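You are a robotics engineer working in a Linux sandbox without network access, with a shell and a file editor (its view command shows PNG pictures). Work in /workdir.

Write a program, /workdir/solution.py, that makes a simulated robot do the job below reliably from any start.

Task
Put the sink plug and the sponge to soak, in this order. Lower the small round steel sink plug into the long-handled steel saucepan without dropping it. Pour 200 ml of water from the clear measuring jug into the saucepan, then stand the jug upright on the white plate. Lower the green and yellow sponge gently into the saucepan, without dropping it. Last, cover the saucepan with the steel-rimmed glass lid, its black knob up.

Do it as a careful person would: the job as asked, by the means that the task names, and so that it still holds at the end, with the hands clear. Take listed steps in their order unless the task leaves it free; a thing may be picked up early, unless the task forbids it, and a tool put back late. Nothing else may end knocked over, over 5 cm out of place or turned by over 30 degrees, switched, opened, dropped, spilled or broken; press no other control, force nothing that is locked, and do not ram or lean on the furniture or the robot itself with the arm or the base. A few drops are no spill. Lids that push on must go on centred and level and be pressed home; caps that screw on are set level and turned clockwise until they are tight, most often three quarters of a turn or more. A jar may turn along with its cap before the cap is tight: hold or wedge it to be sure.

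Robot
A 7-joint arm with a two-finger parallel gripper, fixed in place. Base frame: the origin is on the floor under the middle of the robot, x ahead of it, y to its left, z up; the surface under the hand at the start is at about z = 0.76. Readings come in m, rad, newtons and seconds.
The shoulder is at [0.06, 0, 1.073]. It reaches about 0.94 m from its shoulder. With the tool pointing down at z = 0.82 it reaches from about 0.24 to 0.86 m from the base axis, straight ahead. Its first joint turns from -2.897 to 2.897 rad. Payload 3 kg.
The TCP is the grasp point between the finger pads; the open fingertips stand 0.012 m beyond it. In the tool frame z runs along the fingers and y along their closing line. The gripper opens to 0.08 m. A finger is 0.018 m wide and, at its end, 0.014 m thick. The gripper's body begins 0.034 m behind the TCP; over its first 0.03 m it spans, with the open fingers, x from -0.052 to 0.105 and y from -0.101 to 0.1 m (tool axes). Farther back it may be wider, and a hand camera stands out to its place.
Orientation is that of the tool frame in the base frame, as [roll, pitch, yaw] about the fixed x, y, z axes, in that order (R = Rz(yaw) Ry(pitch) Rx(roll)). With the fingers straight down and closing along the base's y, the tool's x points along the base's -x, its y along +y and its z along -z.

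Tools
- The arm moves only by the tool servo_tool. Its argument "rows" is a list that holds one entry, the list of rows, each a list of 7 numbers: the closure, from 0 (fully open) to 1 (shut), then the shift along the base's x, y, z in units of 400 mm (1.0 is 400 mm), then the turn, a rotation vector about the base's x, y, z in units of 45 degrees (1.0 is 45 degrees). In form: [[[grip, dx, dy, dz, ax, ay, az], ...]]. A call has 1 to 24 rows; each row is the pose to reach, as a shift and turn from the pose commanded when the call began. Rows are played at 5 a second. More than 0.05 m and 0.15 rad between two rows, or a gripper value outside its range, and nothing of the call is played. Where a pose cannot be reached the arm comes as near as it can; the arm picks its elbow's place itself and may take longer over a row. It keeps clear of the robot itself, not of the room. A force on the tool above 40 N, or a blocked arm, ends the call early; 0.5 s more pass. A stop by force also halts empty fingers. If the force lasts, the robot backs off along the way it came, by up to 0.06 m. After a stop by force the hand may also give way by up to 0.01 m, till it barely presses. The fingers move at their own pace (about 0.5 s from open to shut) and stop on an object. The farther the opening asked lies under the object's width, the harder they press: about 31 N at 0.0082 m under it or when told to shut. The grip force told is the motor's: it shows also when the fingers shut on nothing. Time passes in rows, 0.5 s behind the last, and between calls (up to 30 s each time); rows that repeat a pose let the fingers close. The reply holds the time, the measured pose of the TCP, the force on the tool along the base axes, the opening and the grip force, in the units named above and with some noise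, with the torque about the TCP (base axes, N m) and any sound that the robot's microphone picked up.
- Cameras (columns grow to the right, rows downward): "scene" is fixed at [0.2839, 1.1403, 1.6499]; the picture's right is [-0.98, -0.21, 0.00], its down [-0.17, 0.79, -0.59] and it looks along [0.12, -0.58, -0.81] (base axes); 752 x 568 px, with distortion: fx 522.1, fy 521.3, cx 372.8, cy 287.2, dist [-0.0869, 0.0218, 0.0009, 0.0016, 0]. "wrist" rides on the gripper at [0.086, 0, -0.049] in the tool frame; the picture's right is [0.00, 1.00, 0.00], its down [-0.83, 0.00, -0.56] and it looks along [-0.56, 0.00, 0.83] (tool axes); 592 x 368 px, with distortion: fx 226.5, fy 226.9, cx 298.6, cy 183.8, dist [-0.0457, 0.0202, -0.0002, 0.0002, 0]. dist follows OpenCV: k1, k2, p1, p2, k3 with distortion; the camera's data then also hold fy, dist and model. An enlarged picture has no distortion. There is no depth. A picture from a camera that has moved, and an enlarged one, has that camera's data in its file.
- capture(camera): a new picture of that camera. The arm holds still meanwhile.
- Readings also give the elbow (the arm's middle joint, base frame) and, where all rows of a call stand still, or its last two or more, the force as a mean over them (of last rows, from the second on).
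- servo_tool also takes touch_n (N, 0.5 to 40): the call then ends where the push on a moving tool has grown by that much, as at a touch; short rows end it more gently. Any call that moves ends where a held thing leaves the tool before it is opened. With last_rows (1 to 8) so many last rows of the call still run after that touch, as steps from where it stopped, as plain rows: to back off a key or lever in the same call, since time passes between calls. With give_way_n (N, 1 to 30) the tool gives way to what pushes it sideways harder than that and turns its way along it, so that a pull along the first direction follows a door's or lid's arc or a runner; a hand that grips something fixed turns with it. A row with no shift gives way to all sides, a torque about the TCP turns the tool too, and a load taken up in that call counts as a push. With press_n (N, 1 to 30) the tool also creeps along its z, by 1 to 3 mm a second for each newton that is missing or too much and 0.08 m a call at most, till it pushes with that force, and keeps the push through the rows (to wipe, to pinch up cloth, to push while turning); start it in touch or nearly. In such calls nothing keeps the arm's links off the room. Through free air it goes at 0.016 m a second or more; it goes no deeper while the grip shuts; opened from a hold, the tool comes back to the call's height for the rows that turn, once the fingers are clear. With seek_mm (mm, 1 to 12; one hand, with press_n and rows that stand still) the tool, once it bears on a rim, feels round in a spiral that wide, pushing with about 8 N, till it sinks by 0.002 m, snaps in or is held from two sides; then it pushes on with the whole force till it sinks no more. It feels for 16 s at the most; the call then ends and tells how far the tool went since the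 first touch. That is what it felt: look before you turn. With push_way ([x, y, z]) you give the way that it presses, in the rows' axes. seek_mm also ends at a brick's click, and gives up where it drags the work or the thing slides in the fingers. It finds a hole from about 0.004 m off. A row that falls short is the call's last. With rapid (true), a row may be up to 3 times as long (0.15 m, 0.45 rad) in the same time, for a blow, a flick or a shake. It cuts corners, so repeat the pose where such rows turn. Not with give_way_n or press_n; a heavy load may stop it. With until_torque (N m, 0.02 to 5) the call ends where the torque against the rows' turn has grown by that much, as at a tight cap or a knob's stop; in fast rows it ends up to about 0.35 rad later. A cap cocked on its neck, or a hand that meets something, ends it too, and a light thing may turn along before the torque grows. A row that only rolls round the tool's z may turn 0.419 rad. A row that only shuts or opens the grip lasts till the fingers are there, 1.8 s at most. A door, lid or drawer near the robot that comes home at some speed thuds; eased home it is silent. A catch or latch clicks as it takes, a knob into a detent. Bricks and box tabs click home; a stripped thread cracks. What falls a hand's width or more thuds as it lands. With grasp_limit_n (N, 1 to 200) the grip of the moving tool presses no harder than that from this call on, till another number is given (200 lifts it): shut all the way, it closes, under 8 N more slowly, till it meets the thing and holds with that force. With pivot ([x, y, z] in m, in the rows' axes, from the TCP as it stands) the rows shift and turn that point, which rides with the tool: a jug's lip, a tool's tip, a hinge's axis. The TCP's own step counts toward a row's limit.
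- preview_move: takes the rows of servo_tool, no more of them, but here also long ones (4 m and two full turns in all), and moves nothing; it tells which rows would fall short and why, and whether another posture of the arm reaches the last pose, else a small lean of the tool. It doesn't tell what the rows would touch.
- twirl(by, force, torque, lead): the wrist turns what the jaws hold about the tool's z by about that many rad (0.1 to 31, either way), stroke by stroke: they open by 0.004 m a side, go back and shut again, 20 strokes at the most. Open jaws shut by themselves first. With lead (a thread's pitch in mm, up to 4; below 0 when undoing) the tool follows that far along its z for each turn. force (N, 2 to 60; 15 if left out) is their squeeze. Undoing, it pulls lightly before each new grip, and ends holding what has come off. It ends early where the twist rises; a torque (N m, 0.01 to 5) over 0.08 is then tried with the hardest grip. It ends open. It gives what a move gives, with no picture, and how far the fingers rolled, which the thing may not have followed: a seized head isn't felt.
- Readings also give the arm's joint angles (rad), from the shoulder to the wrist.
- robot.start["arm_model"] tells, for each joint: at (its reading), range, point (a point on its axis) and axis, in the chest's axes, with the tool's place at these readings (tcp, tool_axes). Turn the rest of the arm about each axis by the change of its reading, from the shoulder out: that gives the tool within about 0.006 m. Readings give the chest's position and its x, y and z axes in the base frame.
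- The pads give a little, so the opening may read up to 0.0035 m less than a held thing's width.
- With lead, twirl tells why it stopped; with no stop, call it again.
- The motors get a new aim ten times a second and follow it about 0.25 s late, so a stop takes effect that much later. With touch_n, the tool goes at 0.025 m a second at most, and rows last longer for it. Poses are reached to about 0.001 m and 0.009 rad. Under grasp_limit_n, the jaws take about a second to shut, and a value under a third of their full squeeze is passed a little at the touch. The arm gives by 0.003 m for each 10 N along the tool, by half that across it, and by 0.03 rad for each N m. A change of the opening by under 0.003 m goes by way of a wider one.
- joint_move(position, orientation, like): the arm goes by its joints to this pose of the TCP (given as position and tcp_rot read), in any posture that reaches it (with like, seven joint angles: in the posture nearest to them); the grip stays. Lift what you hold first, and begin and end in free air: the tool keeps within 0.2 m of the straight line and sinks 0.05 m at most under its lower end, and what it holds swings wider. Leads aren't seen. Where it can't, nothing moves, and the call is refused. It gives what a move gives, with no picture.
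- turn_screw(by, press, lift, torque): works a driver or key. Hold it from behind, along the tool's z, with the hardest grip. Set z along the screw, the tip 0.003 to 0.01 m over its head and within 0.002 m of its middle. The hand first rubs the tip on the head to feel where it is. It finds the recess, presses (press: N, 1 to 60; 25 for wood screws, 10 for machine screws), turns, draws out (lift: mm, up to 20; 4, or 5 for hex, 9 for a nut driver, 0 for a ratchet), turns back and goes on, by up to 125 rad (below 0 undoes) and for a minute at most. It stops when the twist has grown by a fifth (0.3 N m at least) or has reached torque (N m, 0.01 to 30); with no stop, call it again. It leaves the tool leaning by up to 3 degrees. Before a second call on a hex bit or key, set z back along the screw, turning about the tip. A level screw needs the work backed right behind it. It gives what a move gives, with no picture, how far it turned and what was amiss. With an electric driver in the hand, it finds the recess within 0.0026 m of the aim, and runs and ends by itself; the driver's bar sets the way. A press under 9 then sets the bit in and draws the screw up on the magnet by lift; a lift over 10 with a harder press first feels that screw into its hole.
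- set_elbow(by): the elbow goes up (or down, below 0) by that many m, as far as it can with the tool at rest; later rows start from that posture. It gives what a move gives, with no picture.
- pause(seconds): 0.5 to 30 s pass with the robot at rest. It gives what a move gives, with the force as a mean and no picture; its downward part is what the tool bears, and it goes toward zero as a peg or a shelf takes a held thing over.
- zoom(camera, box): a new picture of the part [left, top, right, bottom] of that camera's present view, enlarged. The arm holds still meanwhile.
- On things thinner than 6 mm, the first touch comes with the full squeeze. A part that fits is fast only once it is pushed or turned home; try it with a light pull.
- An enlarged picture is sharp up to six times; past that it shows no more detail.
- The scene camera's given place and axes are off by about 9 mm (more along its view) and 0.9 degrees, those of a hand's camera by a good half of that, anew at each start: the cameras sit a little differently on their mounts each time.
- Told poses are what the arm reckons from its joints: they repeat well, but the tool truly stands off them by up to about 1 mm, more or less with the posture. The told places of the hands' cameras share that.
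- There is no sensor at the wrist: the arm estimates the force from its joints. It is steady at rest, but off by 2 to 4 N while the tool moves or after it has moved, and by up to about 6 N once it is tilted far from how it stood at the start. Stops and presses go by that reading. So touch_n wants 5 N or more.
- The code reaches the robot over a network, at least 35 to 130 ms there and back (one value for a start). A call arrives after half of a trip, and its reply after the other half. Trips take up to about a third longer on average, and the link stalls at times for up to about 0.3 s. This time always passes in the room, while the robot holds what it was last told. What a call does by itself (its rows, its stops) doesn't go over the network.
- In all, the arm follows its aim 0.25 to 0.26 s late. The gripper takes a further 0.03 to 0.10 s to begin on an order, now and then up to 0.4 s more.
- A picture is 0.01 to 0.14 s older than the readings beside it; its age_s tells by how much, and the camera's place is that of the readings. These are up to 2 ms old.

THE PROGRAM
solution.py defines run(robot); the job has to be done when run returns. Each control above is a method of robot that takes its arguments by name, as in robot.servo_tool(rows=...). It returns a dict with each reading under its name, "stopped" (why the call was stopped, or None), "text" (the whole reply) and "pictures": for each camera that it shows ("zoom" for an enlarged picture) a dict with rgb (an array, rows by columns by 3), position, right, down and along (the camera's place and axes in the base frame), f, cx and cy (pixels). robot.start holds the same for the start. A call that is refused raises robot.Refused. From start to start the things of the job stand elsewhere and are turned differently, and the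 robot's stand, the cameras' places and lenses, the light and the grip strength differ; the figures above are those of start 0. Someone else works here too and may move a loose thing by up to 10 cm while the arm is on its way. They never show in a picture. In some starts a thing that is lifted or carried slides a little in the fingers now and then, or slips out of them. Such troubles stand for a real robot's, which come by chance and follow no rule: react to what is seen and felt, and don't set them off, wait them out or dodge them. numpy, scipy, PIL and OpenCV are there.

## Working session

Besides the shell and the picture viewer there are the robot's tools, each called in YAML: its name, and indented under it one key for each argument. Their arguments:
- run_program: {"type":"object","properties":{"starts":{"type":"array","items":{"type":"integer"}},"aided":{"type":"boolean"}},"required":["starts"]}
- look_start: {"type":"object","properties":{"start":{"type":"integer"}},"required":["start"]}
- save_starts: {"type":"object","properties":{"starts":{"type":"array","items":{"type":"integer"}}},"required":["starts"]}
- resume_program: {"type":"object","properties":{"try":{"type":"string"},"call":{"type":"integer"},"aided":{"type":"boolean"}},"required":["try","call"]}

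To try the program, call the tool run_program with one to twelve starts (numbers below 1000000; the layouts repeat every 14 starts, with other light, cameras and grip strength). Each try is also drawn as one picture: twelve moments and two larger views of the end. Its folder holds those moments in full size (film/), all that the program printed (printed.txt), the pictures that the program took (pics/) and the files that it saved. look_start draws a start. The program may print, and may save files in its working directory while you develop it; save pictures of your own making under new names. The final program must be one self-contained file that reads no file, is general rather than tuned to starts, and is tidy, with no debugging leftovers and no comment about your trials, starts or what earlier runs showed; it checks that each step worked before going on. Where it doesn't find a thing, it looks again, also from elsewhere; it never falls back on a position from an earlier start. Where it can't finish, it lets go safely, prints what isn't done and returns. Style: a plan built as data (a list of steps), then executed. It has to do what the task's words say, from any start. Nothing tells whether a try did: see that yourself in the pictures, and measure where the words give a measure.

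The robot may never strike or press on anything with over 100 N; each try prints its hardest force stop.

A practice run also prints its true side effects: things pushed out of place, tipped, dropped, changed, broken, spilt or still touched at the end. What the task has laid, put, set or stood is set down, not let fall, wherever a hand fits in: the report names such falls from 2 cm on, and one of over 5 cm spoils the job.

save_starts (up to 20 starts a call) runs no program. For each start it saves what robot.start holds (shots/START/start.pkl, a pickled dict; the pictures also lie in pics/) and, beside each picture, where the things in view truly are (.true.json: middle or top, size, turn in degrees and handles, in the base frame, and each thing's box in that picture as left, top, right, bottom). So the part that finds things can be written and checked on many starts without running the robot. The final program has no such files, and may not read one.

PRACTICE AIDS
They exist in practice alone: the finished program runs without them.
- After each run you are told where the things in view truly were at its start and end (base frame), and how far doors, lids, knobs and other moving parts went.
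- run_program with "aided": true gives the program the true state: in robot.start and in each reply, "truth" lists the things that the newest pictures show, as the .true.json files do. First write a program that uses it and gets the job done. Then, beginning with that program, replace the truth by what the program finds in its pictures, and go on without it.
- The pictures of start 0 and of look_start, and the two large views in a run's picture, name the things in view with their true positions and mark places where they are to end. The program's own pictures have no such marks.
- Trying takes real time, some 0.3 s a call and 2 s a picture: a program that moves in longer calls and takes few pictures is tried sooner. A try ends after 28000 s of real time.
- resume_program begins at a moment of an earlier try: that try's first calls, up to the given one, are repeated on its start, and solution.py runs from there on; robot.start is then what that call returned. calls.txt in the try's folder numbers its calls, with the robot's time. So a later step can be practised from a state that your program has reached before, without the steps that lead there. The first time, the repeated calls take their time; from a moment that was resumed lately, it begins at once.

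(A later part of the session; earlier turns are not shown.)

run_program:
  starts: [3089,3103,3117,3131,3145,3159,3173,3187,3201,3215,3229,3243]

```text
start 3089: the program ran to its end; ended at 217 s after 125 calls; force stops 0; side effects: none; picture: runs/061_start3089/film.png
truly, at the start (base frame, m): plug middle [0.546, -0.065, 0.773], turned -149.0 degrees; saucepan middle [0.801, 0.047, 0.809], turned -45.0 degrees; measuring jug middle [0.633, 0.244, 0.832], turned -45.0 degrees; side plate middle [0.783, 0.359, 0.77], turned -41.0 degrees; sponge middle [0.433, 0.071, 0.776]; saucepan lid middle [0.815, -0.276, 0.789], turned -41.0 degrees
truly, at the end (base frame, m): plug middle [0.7, 0.09, 0.778], turned -123.0 degrees; saucepan middle [0.801, 0.047, 0.809], turned -45.0 degrees; measuring jug middle [0.78, 0.343, 0.839], turned -100.0 degrees; side plate middle [0.783, 0.359, 0.77], turned -41.0 degrees; sponge middle [0.737, 0.101, 0.797]; saucepan lid middle [0.743, 0.106, 0.875], turned -12.0 degrees; storage jar lid middle [0.509, 0.361, 0.894], turned -33.0 degrees; big grinder jar middle [1.044, 0.158, 0.833], turned -45.0 degrees; storage jar middle [0.509, 0.361, 0.829], turned -33.0 degrees
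truly, parts that move: dial turns from 0 (shut) to 355 (open) degrees: 0 at the start, 0 to 0 on the way, 0 at the end; mixer pulse button slides from 0 (shut) to 4 (open) mm: -0 at the start, -0 to -0 on the way, -0 at the end; mixer speed dial turns from 0 (shut) to 120 (open) degrees: 0 at the start, 0 to 0 on the way, 0 at the end
The jug holds about 296 ml.
Poured about 199 ml.
All steps are done.

start 3103: the program ran to its end; ended at 217 s after 130 calls; force stops 0; side effects: none; picture: runs/061_start3103/film.png
truly, at the start (base frame, m): plug middle [0.546, -0.065, 0.773], turned -149.0 degrees; saucepan middle [0.801, 0.048, 0.809], turned -45.0 degrees; measuring jug middle [0.632, 0.244, 0.832], turned -45.0 degrees; side plate middle [0.783, 0.359, 0.77], turned -41.0 degrees; sponge middle [0.433, 0.071, 0.776]; saucepan lid middle [0.815, -0.276, 0.789], turned -41.0 degrees
truly, at the end (base frame, m): plug middle [0.7, 0.089, 0.778], turned -125.0 degrees; saucepan middle [0.801, 0.048, 0.809], turned -45.0 degrees; measuring jug middle [0.784, 0.343, 0.839], turned -88.0 degrees; side plate middle [0.783, 0.359, 0.77], turned -41.0 degrees; sponge middle [0.737, 0.1, 0.796]; saucepan lid middle [0.742, 0.105, 0.876], turned -17.0 degrees; big grinder jar middle [1.044, 0.158, 0.833], turned -45.0 degrees; storage jar middle [0.509, 0.361, 0.829], turned -33.0 degrees
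truly, parts that move: dial turns from 0 (shut) to 355 (open) degrees: 0 at the start, 0 to 0 on the way, 0 at the end; mixer speed dial turns from 0 (shut) to 120 (open) degrees: 0 at the start, 0 to 0 on the way, 0 at the end; mixer pulse button slides from 0 (shut) to 4 (open) mm: -0 at the start, -0 to -0 on the way, -0 at the end
The jug holds about 300 ml.
Poured about 197 ml.
All steps are done.

start 3117: the program ran to its end; ended at 213 s after 135 calls; force stops 0; side effects: none; picture: runs/061_start3117/film.png
truly, at the start (base frame, m): plug middle [0.546, -0.065, 0.773], turned -149.0 degrees; saucepan middle [0.801, 0.048, 0.809], turned -45.0 degrees; measuring jug middle [0.632, 0.244, 0.832], turned -45.0 degrees; side plate middle [0.783, 0.359, 0.77], turned -41.0 degrees; sponge middle [0.433, 0.071, 0.776]; saucepan lid middle [0.815, -0.276, 0.789], turned -41.0 degrees
truly, at the end (base frame, m): plug middle [0.7, 0.09, 0.778], turned -113.0 degrees; saucepan middle [0.801, 0.048, 0.809], turned -45.0 degrees; measuring jug middle [0.78, 0.344, 0.839], turned -100.0 degrees; side plate middle [0.783, 0.359, 0.77], turned -41.0 degrees; sponge middle [0.737, 0.101, 0.797]; saucepan lid middle [0.743, 0.106, 0.875], turned -8.0 degrees; storage jar lid middle [0.509, 0.361, 0.894], turned -33.0 degrees; big grinder jar middle [1.044, 0.158, 0.833], turned -45.0 degrees; storage jar middle [0.509, 0.361, 0.829], turned -33.0 degrees
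truly, parts that move: dial turns from 0 (shut) to 355 (open) degrees: 0 at the start, 0 to 0 on the way, 0 at the end; mixer speed dial turns from 0 (shut) to 120 (open) degrees: 0 at the start, 0 to 0 on the way, 0 at the end
Setback in 'lower the plug into the saucepan': the plug is not where the hand went.
Setback in 'lower the plug into the saucepan': the plug is not where the hand went.
The jug holds about 305 ml.
Poured about 199 ml.
All steps are done.

start 3131: the program ran to its end; ended at 228 s after 137 calls; force stops 0; side effects: none; picture: runs/061_start3131/film.png
truly, at the start (base frame, m): plug middle [0.546, -0.065, 0.773], turned -149.0 degrees; saucepan middle [0.801, 0.048, 0.809], turned -45.0 degrees; measuring jug middle [0.632, 0.244, 0.832], turned -45.0 degrees; side plate middle [0.783, 0.359, 0.77], turned -41.0 degrees; sponge middle [0.433, 0.071, 0.776]; saucepan lid middle [0.815, -0.276, 0.789], turned -41.0 degrees
truly, at the end (base frame, m): plug middle [0.699, 0.09, 0.778], turned -123.0 degrees; saucepan middle [0.801, 0.048, 0.809], turned -45.0 degrees; measuring jug middle [0.782, 0.343, 0.839], turned -102.0 degrees; side plate middle [0.783, 0.359, 0.77], turned -41.0 degrees; sponge middle [0.737, 0.1, 0.797]; saucepan lid middle [0.743, 0.107, 0.876], turned -16.0 degrees; storage jar lid middle [0.509, 0.361, 0.894], turned -33.0 degrees; big grinder jar middle [1.044, 0.158, 0.833], turned -45.0 degrees; storage jar middle [0.509, 0.361, 0.829], turned -33.0 degrees
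truly, parts that move: dial turns from 0 (shut) to 355 (open) degrees: 0 at the start, 0 to 0 on the way, 0 at the end; mixer speed dial turns from 0 (shut) to 120 (open) degrees: 0 at the start, 0 to 0 on the way, 0 at the end; mixer pulse button slides from 0 (shut) to 4 (open) mm: -0 at the start, -0 to -0 on the way, -0 at the end
Setback in 'lower the plug into the saucepan': the plug is not where the hand went.
The jug holds about 300 ml.
Poured about 198 ml.
All steps are done.

start 3145: the program ran to its end; ended at 231 s after 135 calls; force stops 0; side effects: none; picture: runs/061_start3145/film.png
truly, at the start (base frame, m): plug middle [0.546, -0.065, 0.773], turned -149.0 degrees; saucepan middle [0.801, 0.048, 0.809], turned -45.0 degrees; measuring jug middle [0.632, 0.244, 0.832], turned -45.0 degrees; side plate middle [0.783, 0.359, 0.77], turned -41.0 degrees; sponge middle [0.433, 0.071, 0.776]; saucepan lid middle [0.815, -0.276, 0.789], turned -41.0 degrees
truly, at the end (base frame, m): plug middle [0.7, 0.09, 0.778], turned -122.0 degrees; saucepan middle [0.801, 0.048, 0.809], turned -45.0 degrees; measuring jug middle [0.785, 0.343, 0.839], turned -90.0 degrees; side plate middle [0.783, 0.359, 0.77], turned -41.0 degrees; sponge middle [0.736, 0.099, 0.798]; saucepan lid middle [0.743, 0.106, 0.875], turned -15.0 degrees; storage jar lid middle [0.509, 0.361, 0.894], turned -33.0 degrees; big grinder jar middle [1.044, 0.158, 0.833], turned -45.0 degrees; storage jar middle [0.509, 0.361, 0.829], turned -33.0 degrees
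truly, parts that move: dial turns from 0 (shut) to 355 (open) degrees: 0 at the start, 0 to 0 on the way, 0 at the end; mixer speed dial turns from 0 (shut) to 120 (open) degrees: 0 at the start, 0 to 0 on the way, 0 at the end
The jug holds about 298 ml.
Poured about 199 ml.
All steps are done.

start 3159: the program ran to its end; ended at 227 s after 135 calls; force stops 0; side effects: none; picture: runs/061_start3159/film.png
truly, at the start (base frame, m): plug middle [0.546, -0.065, 0.773], turned -149.0 degrees; saucepan middle [0.801, 0.048, 0.809], turned -45.0 degrees; measuring jug middle [0.632, 0.244, 0.832], turned -45.0 degrees; side plate middle [0.783, 0.359, 0.77], turned -41.0 degrees; sponge middle [0.433, 0.071, 0.776]; saucepan lid middle [0.815, -0.276, 0.789], turned -41.0 degrees
truly, at the end (base frame, m): plug middle [0.7, 0.089, 0.778], turned -125.0 degrees; saucepan middle [0.801, 0.048, 0.809], turned -45.0 degrees; measuring jug middle [0.782, 0.343, 0.839], turned -99.0 degrees; side plate middle [0.783, 0.359, 0.77], turned -41.0 degrees; sponge middle [0.737, 0.101, 0.797]; saucepan lid middle [0.743, 0.106, 0.875], turned -7.0 degrees; storage jar lid middle [0.509, 0.361, 0.894], turned -33.0 degrees; big grinder jar middle [1.044, 0.158, 0.833], turned -45.0 degrees; storage jar middle [0.509, 0.361, 0.829], turned -33.0 degrees
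truly, parts that move: dial turns from 0 (shut) to 355 (open) degrees: 0 at the start, 0 to 0 on the way, 0 at the end; mixer speed dial turns from 0 (shut) to 120 (open) degrees: 0 at the start, 0 to 0 on the way, 0 at the end
The jug holds about 300 ml.
Poured about 197 ml.
All steps are done.

start 3173: the program ran to its end; ended at 215 s after 132 calls; force stops 0; side effects: none; picture: runs/061_start3173/film.png
truly, at the start (base frame, m): plug middle [0.546, -0.065, 0.773], turned -149.0 degrees; saucepan middle [0.801, 0.048, 0.809], turned -45.0 degrees; measuring jug middle [0.632, 0.244, 0.832], turned -45.0 degrees; side plate middle [0.783, 0.359, 0.77], turned -41.0 degrees; sponge middle [0.433, 0.071, 0.776]; saucepan lid middle [0.815, -0.276, 0.789], turned -41.0 degrees
truly, at the end (base frame, m): plug middle [0.7, 0.089, 0.778], turned -120.0 degrees; saucepan middle [0.801, 0.048, 0.809], turned -45.0 degrees; measuring jug middle [0.781, 0.343, 0.839], turned -100.0 degrees; side plate middle [0.783, 0.359, 0.77], turned -41.0 degrees; sponge middle [0.737, 0.1, 0.797]; saucepan lid middle [0.743, 0.106, 0.875], turned -16.0 degrees; storage jar lid middle [0.509, 0.361, 0.894], turned -33.0 degrees; big grinder jar middle [1.044, 0.158, 0.833], turned -45.0 degrees; storage jar middle [0.509, 0.361, 0.829], turned -33.0 degrees
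truly, parts that move: dial turns from 0 (shut) to 355 (open) degrees: 0 at the start, 0 to 0 on the way, 0 at the end; mixer speed dial turns from 0 (shut) to 120 (open) degrees: 0 at the start, 0 to 0 on the way, 0 at the end
Setback in 'lower the plug into the saucepan': the plug is not where the hand went.
The jug holds about 300 ml.
Poured about 200 ml.
All steps are done.

start 3187: the program ran to its end; ended at 212 s after 125 calls; force stops 0; side effects: none; picture: runs/061_start3187/film.png
truly, at the start (base frame, m): plug middle [0.546, -0.065, 0.773], turned -149.0 degrees; saucepan middle [0.801, 0.048, 0.809], turned -45.0 degrees; measuring jug middle [0.632, 0.244, 0.832], turned -45.0 degrees; side plate middle [0.783, 0.359, 0.77], turned -41.0 degrees; sponge middle [0.433, 0.071, 0.776]; saucepan lid middle [0.815, -0.276, 0.789], turned -41.0 degrees
truly, at the end (base frame, m): plug middle [0.7, 0.089, 0.778], turned -123.0 degrees; saucepan middle [0.801, 0.048, 0.809], turned -45.0 degrees; measuring jug middle [0.78, 0.344, 0.839], turned -100.0 degrees; side plate middle [0.783, 0.359, 0.77], turned -41.0 degrees; sponge middle [0.737, 0.102, 0.797]; saucepan lid middle [0.743, 0.106, 0.875], turned -16.0 degrees; storage jar lid middle [0.509, 0.361, 0.894], turned -33.0 degrees; big grinder jar middle [1.044, 0.158, 0.833], turned -45.0 degrees; storage jar middle [0.509, 0.361, 0.829], turned -33.0 degrees
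truly, parts that move: dial turns from 0 (shut) to 355 (open) degrees: 0 at the start, 0 to 0 on the way, 0 at the end; mixer speed dial turns from 0 (shut) to 120 (open) degrees: 0 at the start, 0 to 0 on the way, 0 at the end
The jug holds about 303 ml.
Poured about 197 ml.
All steps are done.

start 3201: the program ran to its end; ended at 216 s after 125 calls; force stops 0; side effects: none; picture: runs/061_start3201/film.png
truly, at the start (base frame, m): plug middle [0.546, -0.065, 0.773], turned -149.0 degrees; saucepan middle [0.801, 0.048, 0.809], turned -45.0 degrees; measuring jug middle [0.632, 0.244, 0.832], turned -45.0 degrees; side plate middle [0.783, 0.359, 0.77], turned -41.0 degrees; sponge middle [0.433, 0.071, 0.776]; saucepan lid middle [0.815, -0.276, 0.789], turned -41.0 degrees; storage jar lid middle [0.509, 0.361, 0.894], turned -33.0 degrees; storage jar middle [0.509, 0.361, 0.829], turned -33.0 degrees
truly, at the end (base frame, m): plug middle [0.699, 0.09, 0.778], turned -125.0 degrees; saucepan middle [0.801, 0.048, 0.809], turned -45.0 degrees; measuring jug middle [0.78, 0.343, 0.839], turned -100.0 degrees; side plate middle [0.783, 0.359, 0.77], turned -41.0 degrees; sponge middle [0.737, 0.1, 0.797]; saucepan lid middle [0.743, 0.107, 0.875], turned -12.0 degrees; storage jar lid middle [0.509, 0.361, 0.894], turned -33.0 degrees; big grinder jar middle [1.044, 0.158, 0.833], turned -45.0 degrees; storage jar middle [0.509, 0.361, 0.829], turned -33.0 degrees
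truly, parts that move: dial turns from 0 (shut) to 355 (open) degrees: 0 at the start, 0 to 0 on the way, 0 at the end; mixer speed dial turns from 0 (shut) to 120 (open) degrees: 0 at the start, 0 to 0 on the way, 0 at the end
The jug holds about 300 ml.
Poured about 199 ml.
All steps are done.

start 3215: the program ran to its end; ended at 217 s after 130 calls; force stops 0; side effects: none; picture: runs/061_start3215/film.png
truly, at the start (base frame, m): plug middle [0.546, -0.065, 0.773], turned -149.0 degrees; saucepan middle [0.801, 0.048, 0.809], turned -45.0 degrees; measuring jug middle [0.632, 0.244, 0.832], turned -45.0 degrees; side plate middle [0.783, 0.359, 0.77], turned -41.0 degrees; sponge middle [0.433, 0.071, 0.776]; saucepan lid middle [0.815, -0.276, 0.789], turned -41.0 degrees
truly, at the end (base frame, m): plug middle [0.699, 0.09, 0.778], turned -126.0 degrees; saucepan middle [0.801, 0.048, 0.809], turned -45.0 degrees; measuring jug middle [0.78, 0.343, 0.839], turned -99.0 degrees; side plate middle [0.783, 0.359, 0.77], turned -41.0 degrees; sponge middle [0.738, 0.101, 0.797]; saucepan lid middle [0.742, 0.105, 0.875], turned -8.0 degrees; storage jar lid middle [0.509, 0.361, 0.894], turned -33.0 degrees; big grinder jar middle [1.044, 0.158, 0.833], turned -45.0 degrees; storage jar middle [0.509, 0.361, 0.829], turned -33.0 degrees
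truly, parts that move: dial turns from 0 (shut) to 355 (open) degrees: 0 at the start, 0 to 0 on the way, 0 at the end; mixer speed dial turns from 0 (shut) to 120 (open) degrees: 0 at the start, 0 to 0 on the way, 0 at the end; mixer pulse button slides from 0 (shut) to 4 (open) mm: -0 at the start, -0 to -0 on the way, -0 at the end
The jug holds about 301 ml.
Poured about 197 ml.
All steps are done.

start 3229: the program ran to its end; ended at 223 s after 125 calls; force stops 0; side effects: none; picture: runs/061_start3229/film.png
truly, at the start (base frame, m): plug middle [0.546, -0.065, 0.773], turned -149.0 degrees; saucepan middle [0.801, 0.047, 0.809], turned -45.0 degrees; measuring jug middle [0.633, 0.244, 0.832], turned -45.0 degrees; side plate middle [0.783, 0.359, 0.77], turned -41.0 degrees; sponge middle [0.433, 0.071, 0.776]; saucepan lid middle [0.815, -0.276, 0.789], turned -41.0 degrees; storage jar lid middle [0.509, 0.361, 0.894], turned -33.0 degrees; storage jar middle [0.509, 0.361, 0.829], turned -33.0 degrees; spoon middle [0.445, 0.453, 0.769], turned 49.0 degrees; teaspoon middle [0.392, 0.491, 0.767], turned 42.0 degrees
truly, at the end (base frame, m): plug middle [0.7, 0.087, 0.778], turned -124.0 degrees; saucepan middle [0.801, 0.047, 0.809], turned -45.0 degrees; measuring jug middle [0.78, 0.344, 0.839], turned -98.0 degrees; side plate middle [0.783, 0.359, 0.77], turned -41.0 degrees; sponge middle [0.739, 0.099, 0.797]; saucepan lid middle [0.741, 0.106, 0.875], turned -17.0 degrees; big grinder jar middle [1.044, 0.158, 0.833], turned -45.0 degrees; storage jar middle [0.509, 0.361, 0.829], turned -33.0 degrees
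truly, parts that move: dial turns from 0 (shut) to 355 (open) degrees: 0 at the start, 0 to 0 on the way, 0 at the end; mixer speed dial turns from 0 (shut) to 120 (open) degrees: 0 at the start, 0 to 0 on the way, 0 at the end; mixer pulse button slides from 0 (shut) to 4 (open) mm: -0 at the start, -0 to -0 on the way, -0 at the end
The jug holds about 299 ml.
Poured about 198 ml.
All steps are done.

start 3243: the program ran to its end; ended at 214 s after 125 calls; force stops 0; side effects: none; picture: runs/061_start3243/film.png
truly, at the start (base frame, m): plug middle [0.546, -0.065, 0.773], turned -149.0 degrees; saucepan middle [0.801, 0.047, 0.809], turned -45.0 degrees; measuring jug middle [0.633, 0.244, 0.832], turned -45.0 degrees; side plate middle [0.783, 0.359, 0.77], turned -41.0 degrees; sponge middle [0.433, 0.071, 0.776]; saucepan lid middle [0.815, -0.276, 0.789], turned -41.0 degrees; storage jar lid middle [0.509, 0.361, 0.894], turned -33.0 degrees; storage jar middle [0.509, 0.361, 0.829], turned -33.0 degrees; spoon middle [0.445, 0.453, 0.769], turned 49.0 degrees; teaspoon middle [0.392, 0.491, 0.767], turned 42.0 degrees; cashew bowl middle [0.52, 0.576, 0.78], turned -45.0 degrees; almond bowl middle [0.633, 0.52, 0.783], turned -45.0 degrees; kitchen scale tare button middle [0.275, 0.551, 0.779], slid to -0.0 (shut 0.0, open 0.002)
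truly, at the end (base frame, m): plug middle [0.699, 0.09, 0.778], turned -127.0 degrees; saucepan middle [0.801, 0.047, 0.809], turned -45.0 degrees; measuring jug middle [0.78, 0.344, 0.839], turned -100.0 degrees; side plate middle [0.783, 0.359, 0.77], turned -41.0 degrees; sponge middle [0.736, 0.099, 0.797]; saucepan lid middle [0.742, 0.105, 0.875], turned -11.0 degrees; storage jar lid middle [0.509, 0.361, 0.894], turned -33.0 degrees; big grinder jar middle [1.044, 0.158, 0.833], turned -45.0 degrees; storage jar middle [0.509, 0.361, 0.829], turned -33.0 degrees
truly, parts that move: kitchen scale tare button slides from 0 (shut) to 2 (open) mm: -0 at the start, -0 to -0 on the way, -0 at the end; dial turns from 0 (shut) to 355 (open) degrees: 0 at the start, 0 to 0 on the way, 0 at the end; mixer speed dial turns from 0 (shut) to 120 (open) degrees: 0 at the start, 0 to 0 on the way, 0 at the end
The jug holds about 301 ml.
Poured about 198 ml.
All steps are done.
```

```bash
cd /workdir && cat src/*.py | diff - solution.py && echo same && cp -r src src_bak_061 && wc solution.py && python -m pyflakes solution.py 2>&1 | head
```

```text
same
 1270  7264 61454 solution.py
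python3.13: No module named pyflakes
```

run_program:
  starts: [3248,3249,3250,3251,3252,3253,3254]

```text
start 3248: the program ran to its end; ended at 223 s after 133 calls; force stops 0; side effects: none; picture: runs/062_start3248/film.png
truly, at the start (base frame, m): plug middle [0.554, 0.335, 0.773], turned -164.0 degrees; saucepan middle [0.483, 0.6, 0.809], turned 0.0 degrees; measuring jug middle [0.171, 0.427, 0.832], turned 133.0 degrees; side plate middle [0.25, 0.84, 0.77], turned 0.0 degrees; sponge middle [0.443, 0.371, 0.776]; saucepan lid middle [0.753, 0.366, 0.789], turned -99.0 degrees
truly, at the end (base frame, m): saucepan middle [0.483, 0.6, 0.809], turned 0.0 degrees; measuring jug middle [0.251, 0.825, 0.839], turned -90.0 degrees; side plate middle [0.25, 0.84, 0.77], turned 0.0 degrees; sponge middle [0.4, 0.592, 0.798]; saucepan lid middle [0.4, 0.6, 0.875], turned -72.0 degrees; storage jar lid middle [0.055, 0.615, 0.894], turned 12.0 degrees; big grinder jar middle [0.577, 0.85, 0.833], turned 0.0 degrees; storage jar middle [0.055, 0.615, 0.829], turned 12.0 degrees
truly, parts that move: big grinder jar lid pin slides from 0 (shut) to 3 (open) mm: -0 at the start, -0 to -0 on the way, -0 at the end; dial turns from 0 (shut) to 355 (open) degrees: 0 at the start, 0 to 0 on the way, 0 at the end; mixer speed dial turns from 0 (shut) to 120 (open) degrees: 0 at the start, 0 to 0 on the way, 0 at the end; mixer pulse button slides from 0 (shut) to 4 (open) mm: -0 at the start, -0 to -0 on the way, -0 at the end
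The jug holds about 301 ml.
Poured about 205 ml.
All steps are done.

start 3249: the program ran to its end; ended at 211 s after 125 calls; force stops 0; side effects: none; picture: runs/062_start3249/film.png
truly, at the start (base frame, m): plug middle [0.259, 0.393, 0.773], turned -33.0 degrees; saucepan middle [0.433, 0.65, 0.809], turned 0.0 degrees; measuring jug middle [0.175, 0.67, 0.832], turned 0.0 degrees; side plate middle [0.298, 0.875, 0.77], turned -76.0 degrees; sponge middle [0.108, 0.481, 0.776]; saucepan lid middle [0.555, 0.419, 0.789], turned 88.0 degrees; storage jar lid middle [0.005, 0.665, 0.894], turned 12.0 degrees; storage jar middle [0.005, 0.665, 0.829], turned 12.0 degrees; teaspoon middle [-0.17, 0.675, 0.767], turned 87.0 degrees; kitchen scale tare button middle [-0.295, 0.634, 0.779], slid to -0.0 (shut 0.0, open 0.002); spoon middle [-0.105, 0.685, 0.769], turned 94.0 degrees
truly, at the end (base frame, m): saucepan middle [0.433, 0.65, 0.809], turned 0.0 degrees; measuring jug middle [0.299, 0.862, 0.839], turned -79.0 degrees; side plate middle [0.298, 0.875, 0.77], turned -76.0 degrees; sponge middle [0.35, 0.644, 0.797]; saucepan lid middle [0.349, 0.651, 0.875], turned 118.0 degrees; storage jar lid middle [0.005, 0.665, 0.894], turned 12.0 degrees; big grinder jar middle [0.527, 0.9, 0.833], turned 0.0 degrees; storage jar middle [0.005, 0.665, 0.829], turned 12.0 degrees
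truly, parts that move: kitchen scale tare button slides from 0 (shut) to 2 (open) mm: -0 at the start, -0 to -0 on the way, -0 at the end; dial turns from 0 (shut) to 355 (open) degrees: 0 at the start, 0 to 0 on the way, 0 at the end
The jug holds about 294 ml.
Poured about 200 ml.
All steps are done.

start 3250: the program ran to its end; ended at 213 s after 124 calls; force stops 0; side effects: none; picture: runs/062_start3250/film.png
truly, at the start (base frame, m): plug middle [0.238, 0.295, 0.773], turned -5.0 degrees; saucepan middle [0.533, 0.55, 0.809], turned 0.0 degrees; measuring jug middle [0.275, 0.57, 0.832], turned 0.0 degrees; side plate middle [0.34, 0.76, 0.77], turned 179.0 degrees; sponge middle [0.133, 0.393, 0.776]; saucepan lid middle [0.863, 0.319, 0.789], turned -141.0 degrees; storage jar lid middle [0.105, 0.565, 0.894], turned 12.0 degrees; storage jar middle [0.105, 0.565, 0.829], turned 12.0 degrees
truly, at the end (base frame, m): saucepan middle [0.533, 0.55, 0.809], turned 0.0 degrees; measuring jug middle [0.348, 0.746, 0.839], turned -60.0 degrees; side plate middle [0.34, 0.76, 0.77], turned 179.0 degrees; sponge middle [0.452, 0.544, 0.797]; saucepan lid middle [0.45, 0.551, 0.875], turned -115.0 degrees; storage jar lid middle [0.105, 0.565, 0.894], turned 12.0 degrees; big grinder jar middle [0.627, 0.8, 0.833], turned 0.0 degrees; storage jar middle [0.105, 0.565, 0.829], turned 12.0 degrees
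truly, parts that move: kitchen scale tare button slides from 0 (shut) to 2 (open) mm: -0 at the start, -0 to -0 on the way, -0 at the end; dial turns from 0 (shut) to 355 (open) degrees: 0 at the start, 0 to 0 on the way, 0 at the end; mixer speed dial turns from 0 (shut) to 120 (open) degrees: 0 at the start, 0 to 0 on the way, 0 at the end; mixer pulse button slides from 0 (shut) to 4 (open) mm: -0 at the start, -0 to -0 on the way, -0 at the end
The jug holds about 298 ml.
Poured about 199 ml.
All steps are done.

start 3251: the program ran to its end; ended at 239 s after 140 calls; force stops 0; side effects: none; picture: runs/062_start3251/film.png
truly, at the start (base frame, m): plug middle [0.248, 0.383, 0.773], turned 80.0 degrees; saucepan middle [0.483, 0.65, 0.809], turned 0.0 degrees; measuring jug middle [0.209, 0.618, 0.832], turned -95.0 degrees; side plate middle [0.209, 0.887, 0.77], turned 87.0 degrees; sponge middle [0.078, 0.441, 0.776]; saucepan lid middle [0.643, 0.413, 0.789], turned -79.0 degrees; storage jar lid middle [0.055, 0.665, 0.894], turned 12.0 degrees; storage jar middle [0.055, 0.665, 0.829], turned 12.0 degrees
truly, at the end (base frame, m): saucepan middle [0.483, 0.65, 0.809], turned 0.0 degrees; measuring jug middle [0.209, 0.87, 0.839], turned -98.0 degrees; side plate middle [0.209, 0.887, 0.77], turned 87.0 degrees; sponge middle [0.4, 0.642, 0.797]; saucepan lid middle [0.4, 0.649, 0.876], turned -50.0 degrees; storage jar lid middle [0.055, 0.665, 0.894], turned 12.0 degrees; big grinder jar middle [0.577, 0.9, 0.833], turned 0.0 degrees; storage jar middle [0.055, 0.665, 0.829], turned 12.0 degrees
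truly, parts that move: kitchen scale tare button slides from 0 (shut) to 2 (open) mm: -0 at the start, -0 to -0 on the way, -0 at the end
The jug holds about 297 ml.
Poured about 197 ml.
All steps are done.

start 3252: the program ran to its end; ended at 203 s after 124 calls; force stops 0; side effects: none; picture: runs/062_start3252/film.png
truly, at the start (base frame, m): plug middle [0.465, 0.402, 0.773], turned 24.0 degrees; saucepan middle [0.483, 0.55, 0.809], turned 0.0 degrees; measuring jug middle [0.197, 0.556, 0.832], turned -96.0 degrees; side plate middle [0.297, 0.773, 0.77], turned -88.0 degrees; sponge middle [0.27, 0.391, 0.776]; saucepan lid middle [0.641, 0.318, 0.789], turned -179.0 degrees
truly, at the end (base frame, m): plug middle [0.372, 0.515, 0.778], turned 52.0 degrees; saucepan middle [0.483, 0.55, 0.809], turned 0.0 degrees; measuring jug middle [0.308, 0.76, 0.839], turned -50.0 degrees; side plate middle [0.297, 0.773, 0.77], turned -88.0 degrees; sponge middle [0.393, 0.549, 0.797]; saucepan lid middle [0.401, 0.55, 0.875], turned -144.0 degrees; storage jar lid middle [0.055, 0.565, 0.894], turned 12.0 degrees; big grinder jar middle [0.577, 0.8, 0.833], turned 0.0 degrees; storage jar middle [0.055, 0.565, 0.829], turned 12.0 degrees
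truly, parts that move: dial turns from 0 (shut) to 355 (open) degrees: 0 at the start, 0 to 0 on the way, 0 at the end; mixer speed dial turns from 0 (shut) to 120 (open) degrees: 0 at the start, 0 to 0 on the way, 0 at the end
The jug holds about 296 ml.
Poured about 201 ml.
All steps are done.

start 3253: the program ran to its end; ended at 227 s after 140 calls; force stops 0; side effects: none; picture: runs/062_start3253/film.png
truly, at the start (base frame, m): plug middle [0.562, -0.057, 0.773], turned -39.0 degrees; saucepan middle [0.766, 0.083, 0.809], turned -45.0 degrees; measuring jug middle [0.597, 0.28, 0.832], turned -45.0 degrees; side plate middle [0.771, 0.417, 0.77], turned -45.0 degrees; sponge middle [0.339, 0.221, 0.776]; saucepan lid middle [0.808, -0.262, 0.789], turned 48.0 degrees; storage jar lid middle [0.474, 0.396, 0.894], turned -33.0 degrees; storage jar middle [0.474, 0.396, 0.829], turned -33.0 degrees; teaspoon middle [0.357, 0.527, 0.767], turned 42.0 degrees; spoon middle [0.41, 0.488, 0.769], turned 49.0 degrees; kitchen scale tare button middle [0.24, 0.586, 0.779], slid to -0.0 (shut 0.0, open 0.002); cashew bowl middle [0.484, 0.612, 0.78], turned -45.0 degrees
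truly, at the end (base frame, m): saucepan middle [0.766, 0.083, 0.809], turned -45.0 degrees; measuring jug middle [0.767, 0.403, 0.839], turned -110.0 degrees; side plate middle [0.771, 0.417, 0.77], turned -45.0 degrees; sponge middle [0.702, 0.134, 0.797]; saucepan lid middle [0.708, 0.142, 0.875], turned 83.0 degrees; storage jar lid middle [0.474, 0.396, 0.894], turned -33.0 degrees; big grinder jar middle [1.009, 0.193, 0.833], turned -45.0 degrees; storage jar middle [0.474, 0.396, 0.829], turned -33.0 degrees
truly, parts that move: kitchen scale tare button slides from 0 (shut) to 2 (open) mm: -0 at the start, -0 to -0 on the way, -0 at the end; dial turns from 0 (shut) to 355 (open) degrees: 0 at the start, 0 to 0 on the way, 0 at the end; mixer speed dial turns from 0 (shut) to 120 (open) degrees: 0 at the start, 0 to 0 on the way, 0 at the end; mixer pulse button slides from 0 (shut) to 4 (open) mm: -0 at the start, -0 to -0 on the way, -0 at the end; big grinder jar lid pin slides from 0 (shut) to 3 (open) mm: -0 at the start, -0 to -0 on the way, -0 at the end
Setback in 'lower the plug into the saucepan': the plug is not where the hand went.
Setback in 'lower the plug into the saucepan': the plug is not where the hand went.
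The jug holds about 299 ml.
Poured about 201 ml.
All steps are done.

start 3254: the program ran to its end; ended at 213 s after 124 calls; force stops 0; side effects: none; picture: runs/062_start3254/film.png
truly, at the start (base frame, m): plug middle [0.232, 0.488, 0.773], turned -80.0 degrees; saucepan middle [0.483, 0.6, 0.809], turned 0.0 degrees; measuring jug middle [0.225, 0.62, 0.832], turned 0.0 degrees; side plate middle [0.284, 0.824, 0.77], turned -106.0 degrees; sponge middle [0.051, 0.476, 0.776]; saucepan lid middle [0.678, 0.395, 0.789], turned -93.0 degrees
truly, at the end (base frame, m): saucepan middle [0.483, 0.6, 0.809], turned 0.0 degrees; measuring jug middle [0.284, 0.81, 0.839], turned -90.0 degrees; side plate middle [0.284, 0.824, 0.77], turned -106.0 degrees; sponge middle [0.4, 0.592, 0.797]; saucepan lid middle [0.4, 0.599, 0.875], turned -64.0 degrees; storage jar lid middle [0.055, 0.615, 0.894], turned 12.0 degrees; big grinder jar middle [0.577, 0.85, 0.833], turned 0.0 degrees; storage jar middle [0.055, 0.615, 0.829], turned 12.0 degrees
truly, parts that move: kitchen scale tare button slides from 0 (shut) to 2 (open) mm: -0 at the start, -0 to -0 on the way, -0 at the end; dial turns from 0 (shut) to 355 (open) degrees: 0 at the start, 0 to 0 on the way, 0 at the end; mixer speed dial turns from 0 (shut) to 120 (open) degrees: 0 at the start, 0 to 0 on the way, 0 at the end
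The jug holds about 298 ml.
Poured about 201 ml.
All steps are done.
```

run_program:
  starts: [3255,3256,3257,3258,3259,3260,3261]

```text
start 3255: the program ran to its end; ended at 212 s after 125 calls; force stops 0; side effects: none; picture: runs/063_start3255/film.png
truly, at the start (base frame, m): plug middle [0.384, 0.385, 0.773], turned 173.0 degrees; saucepan middle [0.483, 0.55, 0.809], turned 0.0 degrees; measuring jug middle [0.225, 0.57, 0.832], turned 0.0 degrees; side plate middle [0.222, 0.777, 0.77], turned 178.0 degrees; sponge middle [0.252, 0.37, 0.776]; saucepan lid middle [0.599, 0.348, 0.789], turned -96.0 degrees
truly, at the end (base frame, m): saucepan middle [0.483, 0.55, 0.809], turned 0.0 degrees; measuring jug middle [0.233, 0.767, 0.839], turned -40.0 degrees; side plate middle [0.222, 0.777, 0.77], turned 178.0 degrees; sponge middle [0.4, 0.543, 0.797]; saucepan lid middle [0.399, 0.55, 0.875], turned -67.0 degrees; storage jar lid middle [0.055, 0.565, 0.894], turned 12.0 degrees; big grinder jar middle [0.577, 0.8, 0.833], turned 0.0 degrees; storage jar middle [0.055, 0.565, 0.829], turned 12.0 degrees
truly, parts that move: big grinder jar lid pin slides from 0 (shut) to 3 (open) mm: -0 at the start, -0 to -0 on the way, -0 at the end; dial turns from 0 (shut) to 355 (open) degrees: 0 at the start, 0 to 0 on the way, 0 at the end; mixer speed dial turns from 0 (shut) to 120 (open) degrees: 0 at the start, 0 to 0 on the way, 0 at the end
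The jug holds about 301 ml.
Poured about 201 ml.
All steps are done.

start 3256: the program ran to its end; ended at 215 s after 134 calls; force stops 0; side effects: none; picture: runs/063_start3256/film.png
truly, at the start (base frame, m): plug middle [0.348, -0.471, 0.773], turned 23.0 degrees; saucepan middle [0.6, -0.433, 0.809], turned -90.0 degrees; measuring jug middle [0.62, -0.175, 0.832], turned -90.0 degrees; side plate middle [0.811, -0.235, 0.77], turned 92.0 degrees; sponge middle [0.314, -0.225, 0.776]; saucepan lid middle [0.352, -0.754, 0.789], turned 4.0 degrees; storage jar lid middle [0.615, -0.005, 0.894], turned -78.0 degrees; storage jar middle [0.615, -0.005, 0.829], turned -78.0 degrees
truly, at the end (base frame, m): plug middle [0.559, -0.329, 0.778], turned 43.0 degrees; saucepan middle [0.6, -0.433, 0.809], turned -90.0 degrees; measuring jug middle [0.802, -0.248, 0.839], turned -129.0 degrees; side plate middle [0.811, -0.235, 0.77], turned 92.0 degrees; sponge middle [0.595, -0.348, 0.797]; saucepan lid middle [0.6, -0.351, 0.875], turned 45.0 degrees; storage jar lid middle [0.615, -0.005, 0.894], turned -78.0 degrees; big grinder jar middle [0.85, -0.527, 0.833], turned -90.0 degrees; storage jar middle [0.615, -0.005, 0.829], turned -78.0 degrees
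truly, parts that move: dial turns from 0 (shut) to 355 (open) degrees: 0 at the start, 0 to 0 on the way, 0 at the end; mixer speed dial turns from 0 (shut) to 120 (open) degrees: 0 at the start, 0 to 0 on the way, 0 at the end; small grinder jar beater turns from 0 (shut) to 360 (open) degrees: -0 at the start, -0 to -0 on the way, -0 at the end; mixer pulse button slides from 0 (shut) to 4 (open) mm: -0 at the start, -0 to -0 on the way, -0 at the end
The jug holds about 300 ml.
Poured about 203 ml.
All steps are done.

start 3257: the program ran to its end; ended at 217 s after 135 calls; force stops 0; side effects: none; picture: runs/063_start3257/film.png
truly, at the start (base frame, m): plug middle [0.546, -0.065, 0.773], turned -149.0 degrees; saucepan middle [0.801, 0.047, 0.809], turned -45.0 degrees; measuring jug middle [0.633, 0.244, 0.832], turned -45.0 degrees; side plate middle [0.783, 0.359, 0.77], turned -41.0 degrees; sponge middle [0.433, 0.071, 0.776]; saucepan lid middle [0.815, -0.276, 0.789], turned -41.0 degrees; storage jar lid middle [0.509, 0.361, 0.894], turned -33.0 degrees; storage jar middle [0.509, 0.361, 0.829], turned -33.0 degrees; teaspoon middle [0.392, 0.491, 0.767], turned 42.0 degrees; spoon middle [0.445, 0.453, 0.769], turned 49.0 degrees; kitchen scale tare button middle [0.275, 0.551, 0.779], slid to -0.0 (shut 0.0, open 0.002)
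truly, at the end (base frame, m): plug middle [0.701, 0.09, 0.778], turned -110.0 degrees; saucepan middle [0.801, 0.047, 0.809], turned -45.0 degrees; measuring jug middle [0.78, 0.344, 0.839], turned -101.0 degrees; side plate middle [0.783, 0.359, 0.77], turned -41.0 degrees; sponge middle [0.738, 0.101, 0.797]; saucepan lid middle [0.743, 0.106, 0.875], turned -20.0 degrees; storage jar lid middle [0.509, 0.361, 0.894], turned -33.0 degrees; big grinder jar middle [1.044, 0.158, 0.833], turned -45.0 degrees; storage jar middle [0.509, 0.361, 0.829], turned -33.0 degrees
truly, parts that move: kitchen scale tare button slides from 0 (shut) to 2 (open) mm: -0 at the start, -0 to -0 on the way, -0 at the end; dial turns from 0 (shut) to 355 (open) degrees: 0 at the start, 0 to 0 on the way, 0 at the end; mixer speed dial turns from 0 (shut) to 120 (open) degrees: 0 at the start, 0 to 0 on the way, 0 at the end; mixer pulse button slides from 0 (shut) to 4 (open) mm: -0 at the start, -0 to -0 on the way, -0 at the end
Setback in 'lower the plug into the saucepan': the plug is not where the hand went.
Setback in 'lower the plug into the saucepan': the plug is not where the hand went.
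The jug holds about 301 ml.
Poured about 199 ml.
All steps are done.

start 3258: the program ran to its end; ended at 213 s after 126 calls; force stops 0; side effects: none; picture: runs/063_start3258/film.png
truly, at the start (base frame, m): plug middle [0.523, -0.018, 0.773], turned -67.0 degrees; saucepan middle [0.731, 0.118, 0.809], turned -45.0 degrees; measuring jug middle [0.51, 0.289, 0.832], turned -125.0 degrees; side plate middle [0.702, 0.47, 0.77], turned -137.0 degrees; sponge middle [0.293, 0.228, 0.776]; saucepan lid middle [0.845, -0.26, 0.789], turned 135.0 degrees; storage jar lid middle [0.438, 0.431, 0.894], turned -33.0 degrees; storage jar middle [0.438, 0.431, 0.829], turned -33.0 degrees
truly, at the end (base frame, m): saucepan middle [0.731, 0.118, 0.809], turned -45.0 degrees; measuring jug middle [0.699, 0.455, 0.839], turned -100.0 degrees; side plate middle [0.702, 0.47, 0.77], turned -137.0 degrees; sponge middle [0.665, 0.179, 0.797]; saucepan lid middle [0.671, 0.176, 0.876], turned 169.0 degrees; storage jar lid middle [0.438, 0.431, 0.894], turned -33.0 degrees; big grinder jar middle [0.973, 0.229, 0.833], turned -45.0 degrees; storage jar middle [0.438, 0.431, 0.829], turned -33.0 degrees
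truly, parts that move: kitchen scale tare button slides from 0 (shut) to 2 (open) mm: -0 at the start, -0 to -0 on the way, -0 at the end; dial turns from 0 (shut) to 355 (open) degrees: 0 at the start, 0 to 0 on the way, 0 at the end; small grinder jar beater turns from 0 (shut) to 360 (open) degrees: -0 at the start, -0 to -0 on the way, -0 at the end; mixer speed dial turns from 0 (shut) to 120 (open) degrees: 0 at the start, 0 to 0 on the way, 0 at the end; mixer pulse button slides from 0 (shut) to 4 (open) mm: -0 at the start, -0 to -0 on the way, -0 at the end
The jug holds about 296 ml.
Poured about 199 ml.
All steps are done.

start 3259: the program ran to its end; ended at 218 s after 124 calls; force stops 0; side effects: none; picture: runs/063_start3259/film.png
truly, at the start (base frame, m): plug middle [0.412, 0.291, 0.773], turned -8.0 degrees; saucepan middle [0.483, 0.55, 0.809], turned 0.0 degrees; measuring jug middle [0.225, 0.57, 0.832], turned 0.0 degrees; side plate middle [0.25, 0.79, 0.77], turned 0.0 degrees; sponge middle [0.076, 0.395, 0.776]; saucepan lid middle [0.821, 0.361, 0.789], turned -80.0 degrees; storage jar lid middle [0.055, 0.565, 0.894], turned 12.0 degrees; storage jar middle [0.055, 0.565, 0.829], turned 12.0 degrees
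truly, at the end (base frame, m): saucepan middle [0.483, 0.55, 0.809], turned 0.0 degrees; measuring jug middle [0.26, 0.778, 0.839], turned -51.0 degrees; side plate middle [0.25, 0.79, 0.77], turned 0.0 degrees; sponge middle [0.401, 0.542, 0.797]; saucepan lid middle [0.402, 0.55, 0.876], turned -53.0 degrees; storage jar lid middle [0.055, 0.565, 0.894], turned 12.0 degrees; big grinder jar middle [0.577, 0.8, 0.833], turned 0.0 degrees; storage jar middle [0.055, 0.565, 0.829], turned 12.0 degrees
truly, parts that move: kitchen scale tare button slides from 0 (shut) to 2 (open) mm: -0 at the start, -0 to -0 on the way, -0 at the end; dial turns from 0 (shut) to 355 (open) degrees: 0 at the start, 0 to 0 on the way, 0 at the end; mixer speed dial turns from 0 (shut) to 120 (open) degrees: 0 at the start, 0 to 0 on the way, 0 at the end; mixer pulse button slides from 0 (shut) to 4 (open) mm: -0 at the start, -0 to -0 on the way, -0 at the end
The jug holds about 298 ml.
Poured about 197 ml.
All steps are done.

start 3260: the program ran to its end; ended at 261 s after 150 calls; force stops 0; side effects: none; picture: runs/063_start3260/film.png
truly, at the start (base frame, m): plug middle [0.307, 0.496, 0.773], turned 111.0 degrees; saucepan middle [0.433, 0.65, 0.809], turned 0.0 degrees; measuring jug middle [0.175, 0.67, 0.832], turned 0.0 degrees; side plate middle [0.2, 0.89, 0.77], turned 0.0 degrees; sponge middle [-0.009, 0.403, 0.776]; saucepan lid middle [0.752, 0.411, 0.789], turned 90.0 degrees; storage jar lid middle [0.005, 0.665, 0.894], turned 12.0 degrees; storage jar middle [0.005, 0.665, 0.829], turned 12.0 degrees
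truly, at the end (base frame, m): saucepan middle [0.433, 0.65, 0.809], turned 0.0 degrees; measuring jug middle [0.205, 0.878, 0.839], turned -70.0 degrees; side plate middle [0.2, 0.89, 0.77], turned 0.0 degrees; sponge middle [0.35, 0.644, 0.797]; saucepan lid middle [0.35, 0.651, 0.875], turned 129.0 degrees; storage jar lid middle [0.005, 0.665, 0.894], turned 12.0 degrees; big grinder jar middle [0.527, 0.9, 0.833], turned 0.0 degrees; storage jar middle [0.005, 0.665, 0.829], turned 12.0 degrees
truly, parts that move: kitchen scale tare button slides from 0 (shut) to 2 (open) mm: -0 at the start, -0 to -0 on the way, -0 at the end; dial turns from 0 (shut) to 355 (open) degrees: 0 at the start, 0 to 0 on the way, 0 at the end; mixer speed dial turns from 0 (shut) to 120 (open) degrees: 0 at the start, 0 to 0 on the way, 0 at the end; mixer pulse button slides from 0 (shut) to 4 (open) mm: -0 at the start, -0 to -0 on the way, -0 at the end
The jug holds about 296 ml.
Poured about 200 ml.
Setback in 'cover the saucepan with the lid': the fingers missed the lid.
Setback in 'cover the saucepan with the lid': the lid is not where the hand went.
All steps are done.

start 3261: the program ran to its end; ended at 213 s after 130 calls; force stops 0; side effects: none; picture: runs/063_start3261/film.png
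truly, at the start (base frame, m): plug middle [0.457, 0.34, 0.773], turned -138.0 degrees; saucepan middle [0.533, 0.6, 0.809], turned 0.0 degrees; measuring jug middle [0.275, 0.62, 0.832], turned 0.0 degrees; side plate middle [0.317, 0.823, 0.77], turned -106.0 degrees; sponge middle [0.256, 0.427, 0.776]; saucepan lid middle [0.692, 0.386, 0.789], turned 15.0 degrees
truly, at the end (base frame, m): saucepan middle [0.533, 0.6, 0.809], turned 0.0 degrees; measuring jug middle [0.315, 0.807, 0.839], turned -101.0 degrees; side plate middle [0.317, 0.823, 0.77], turned -106.0 degrees; sponge middle [0.449, 0.592, 0.798]; saucepan lid middle [0.449, 0.6, 0.875], turned 44.0 degrees; storage jar lid middle [0.105, 0.615, 0.894], turned 12.0 degrees; big grinder jar middle [0.627, 0.85, 0.833], turned 0.0 degrees; storage jar middle [0.105, 0.615, 0.829], turned 12.0 degrees
truly, parts that move: dial turns from 0 (shut) to 355 (open) degrees: 0 at the start, 0 to 0 on the way, 0 at the end; mixer speed dial turns from 0 (shut) to 120 (open) degrees: 0 at the start, 0 to 0 on the way, 0 at the end
The jug holds about 299 ml.
Poured about 200 ml.
All steps are done.
```

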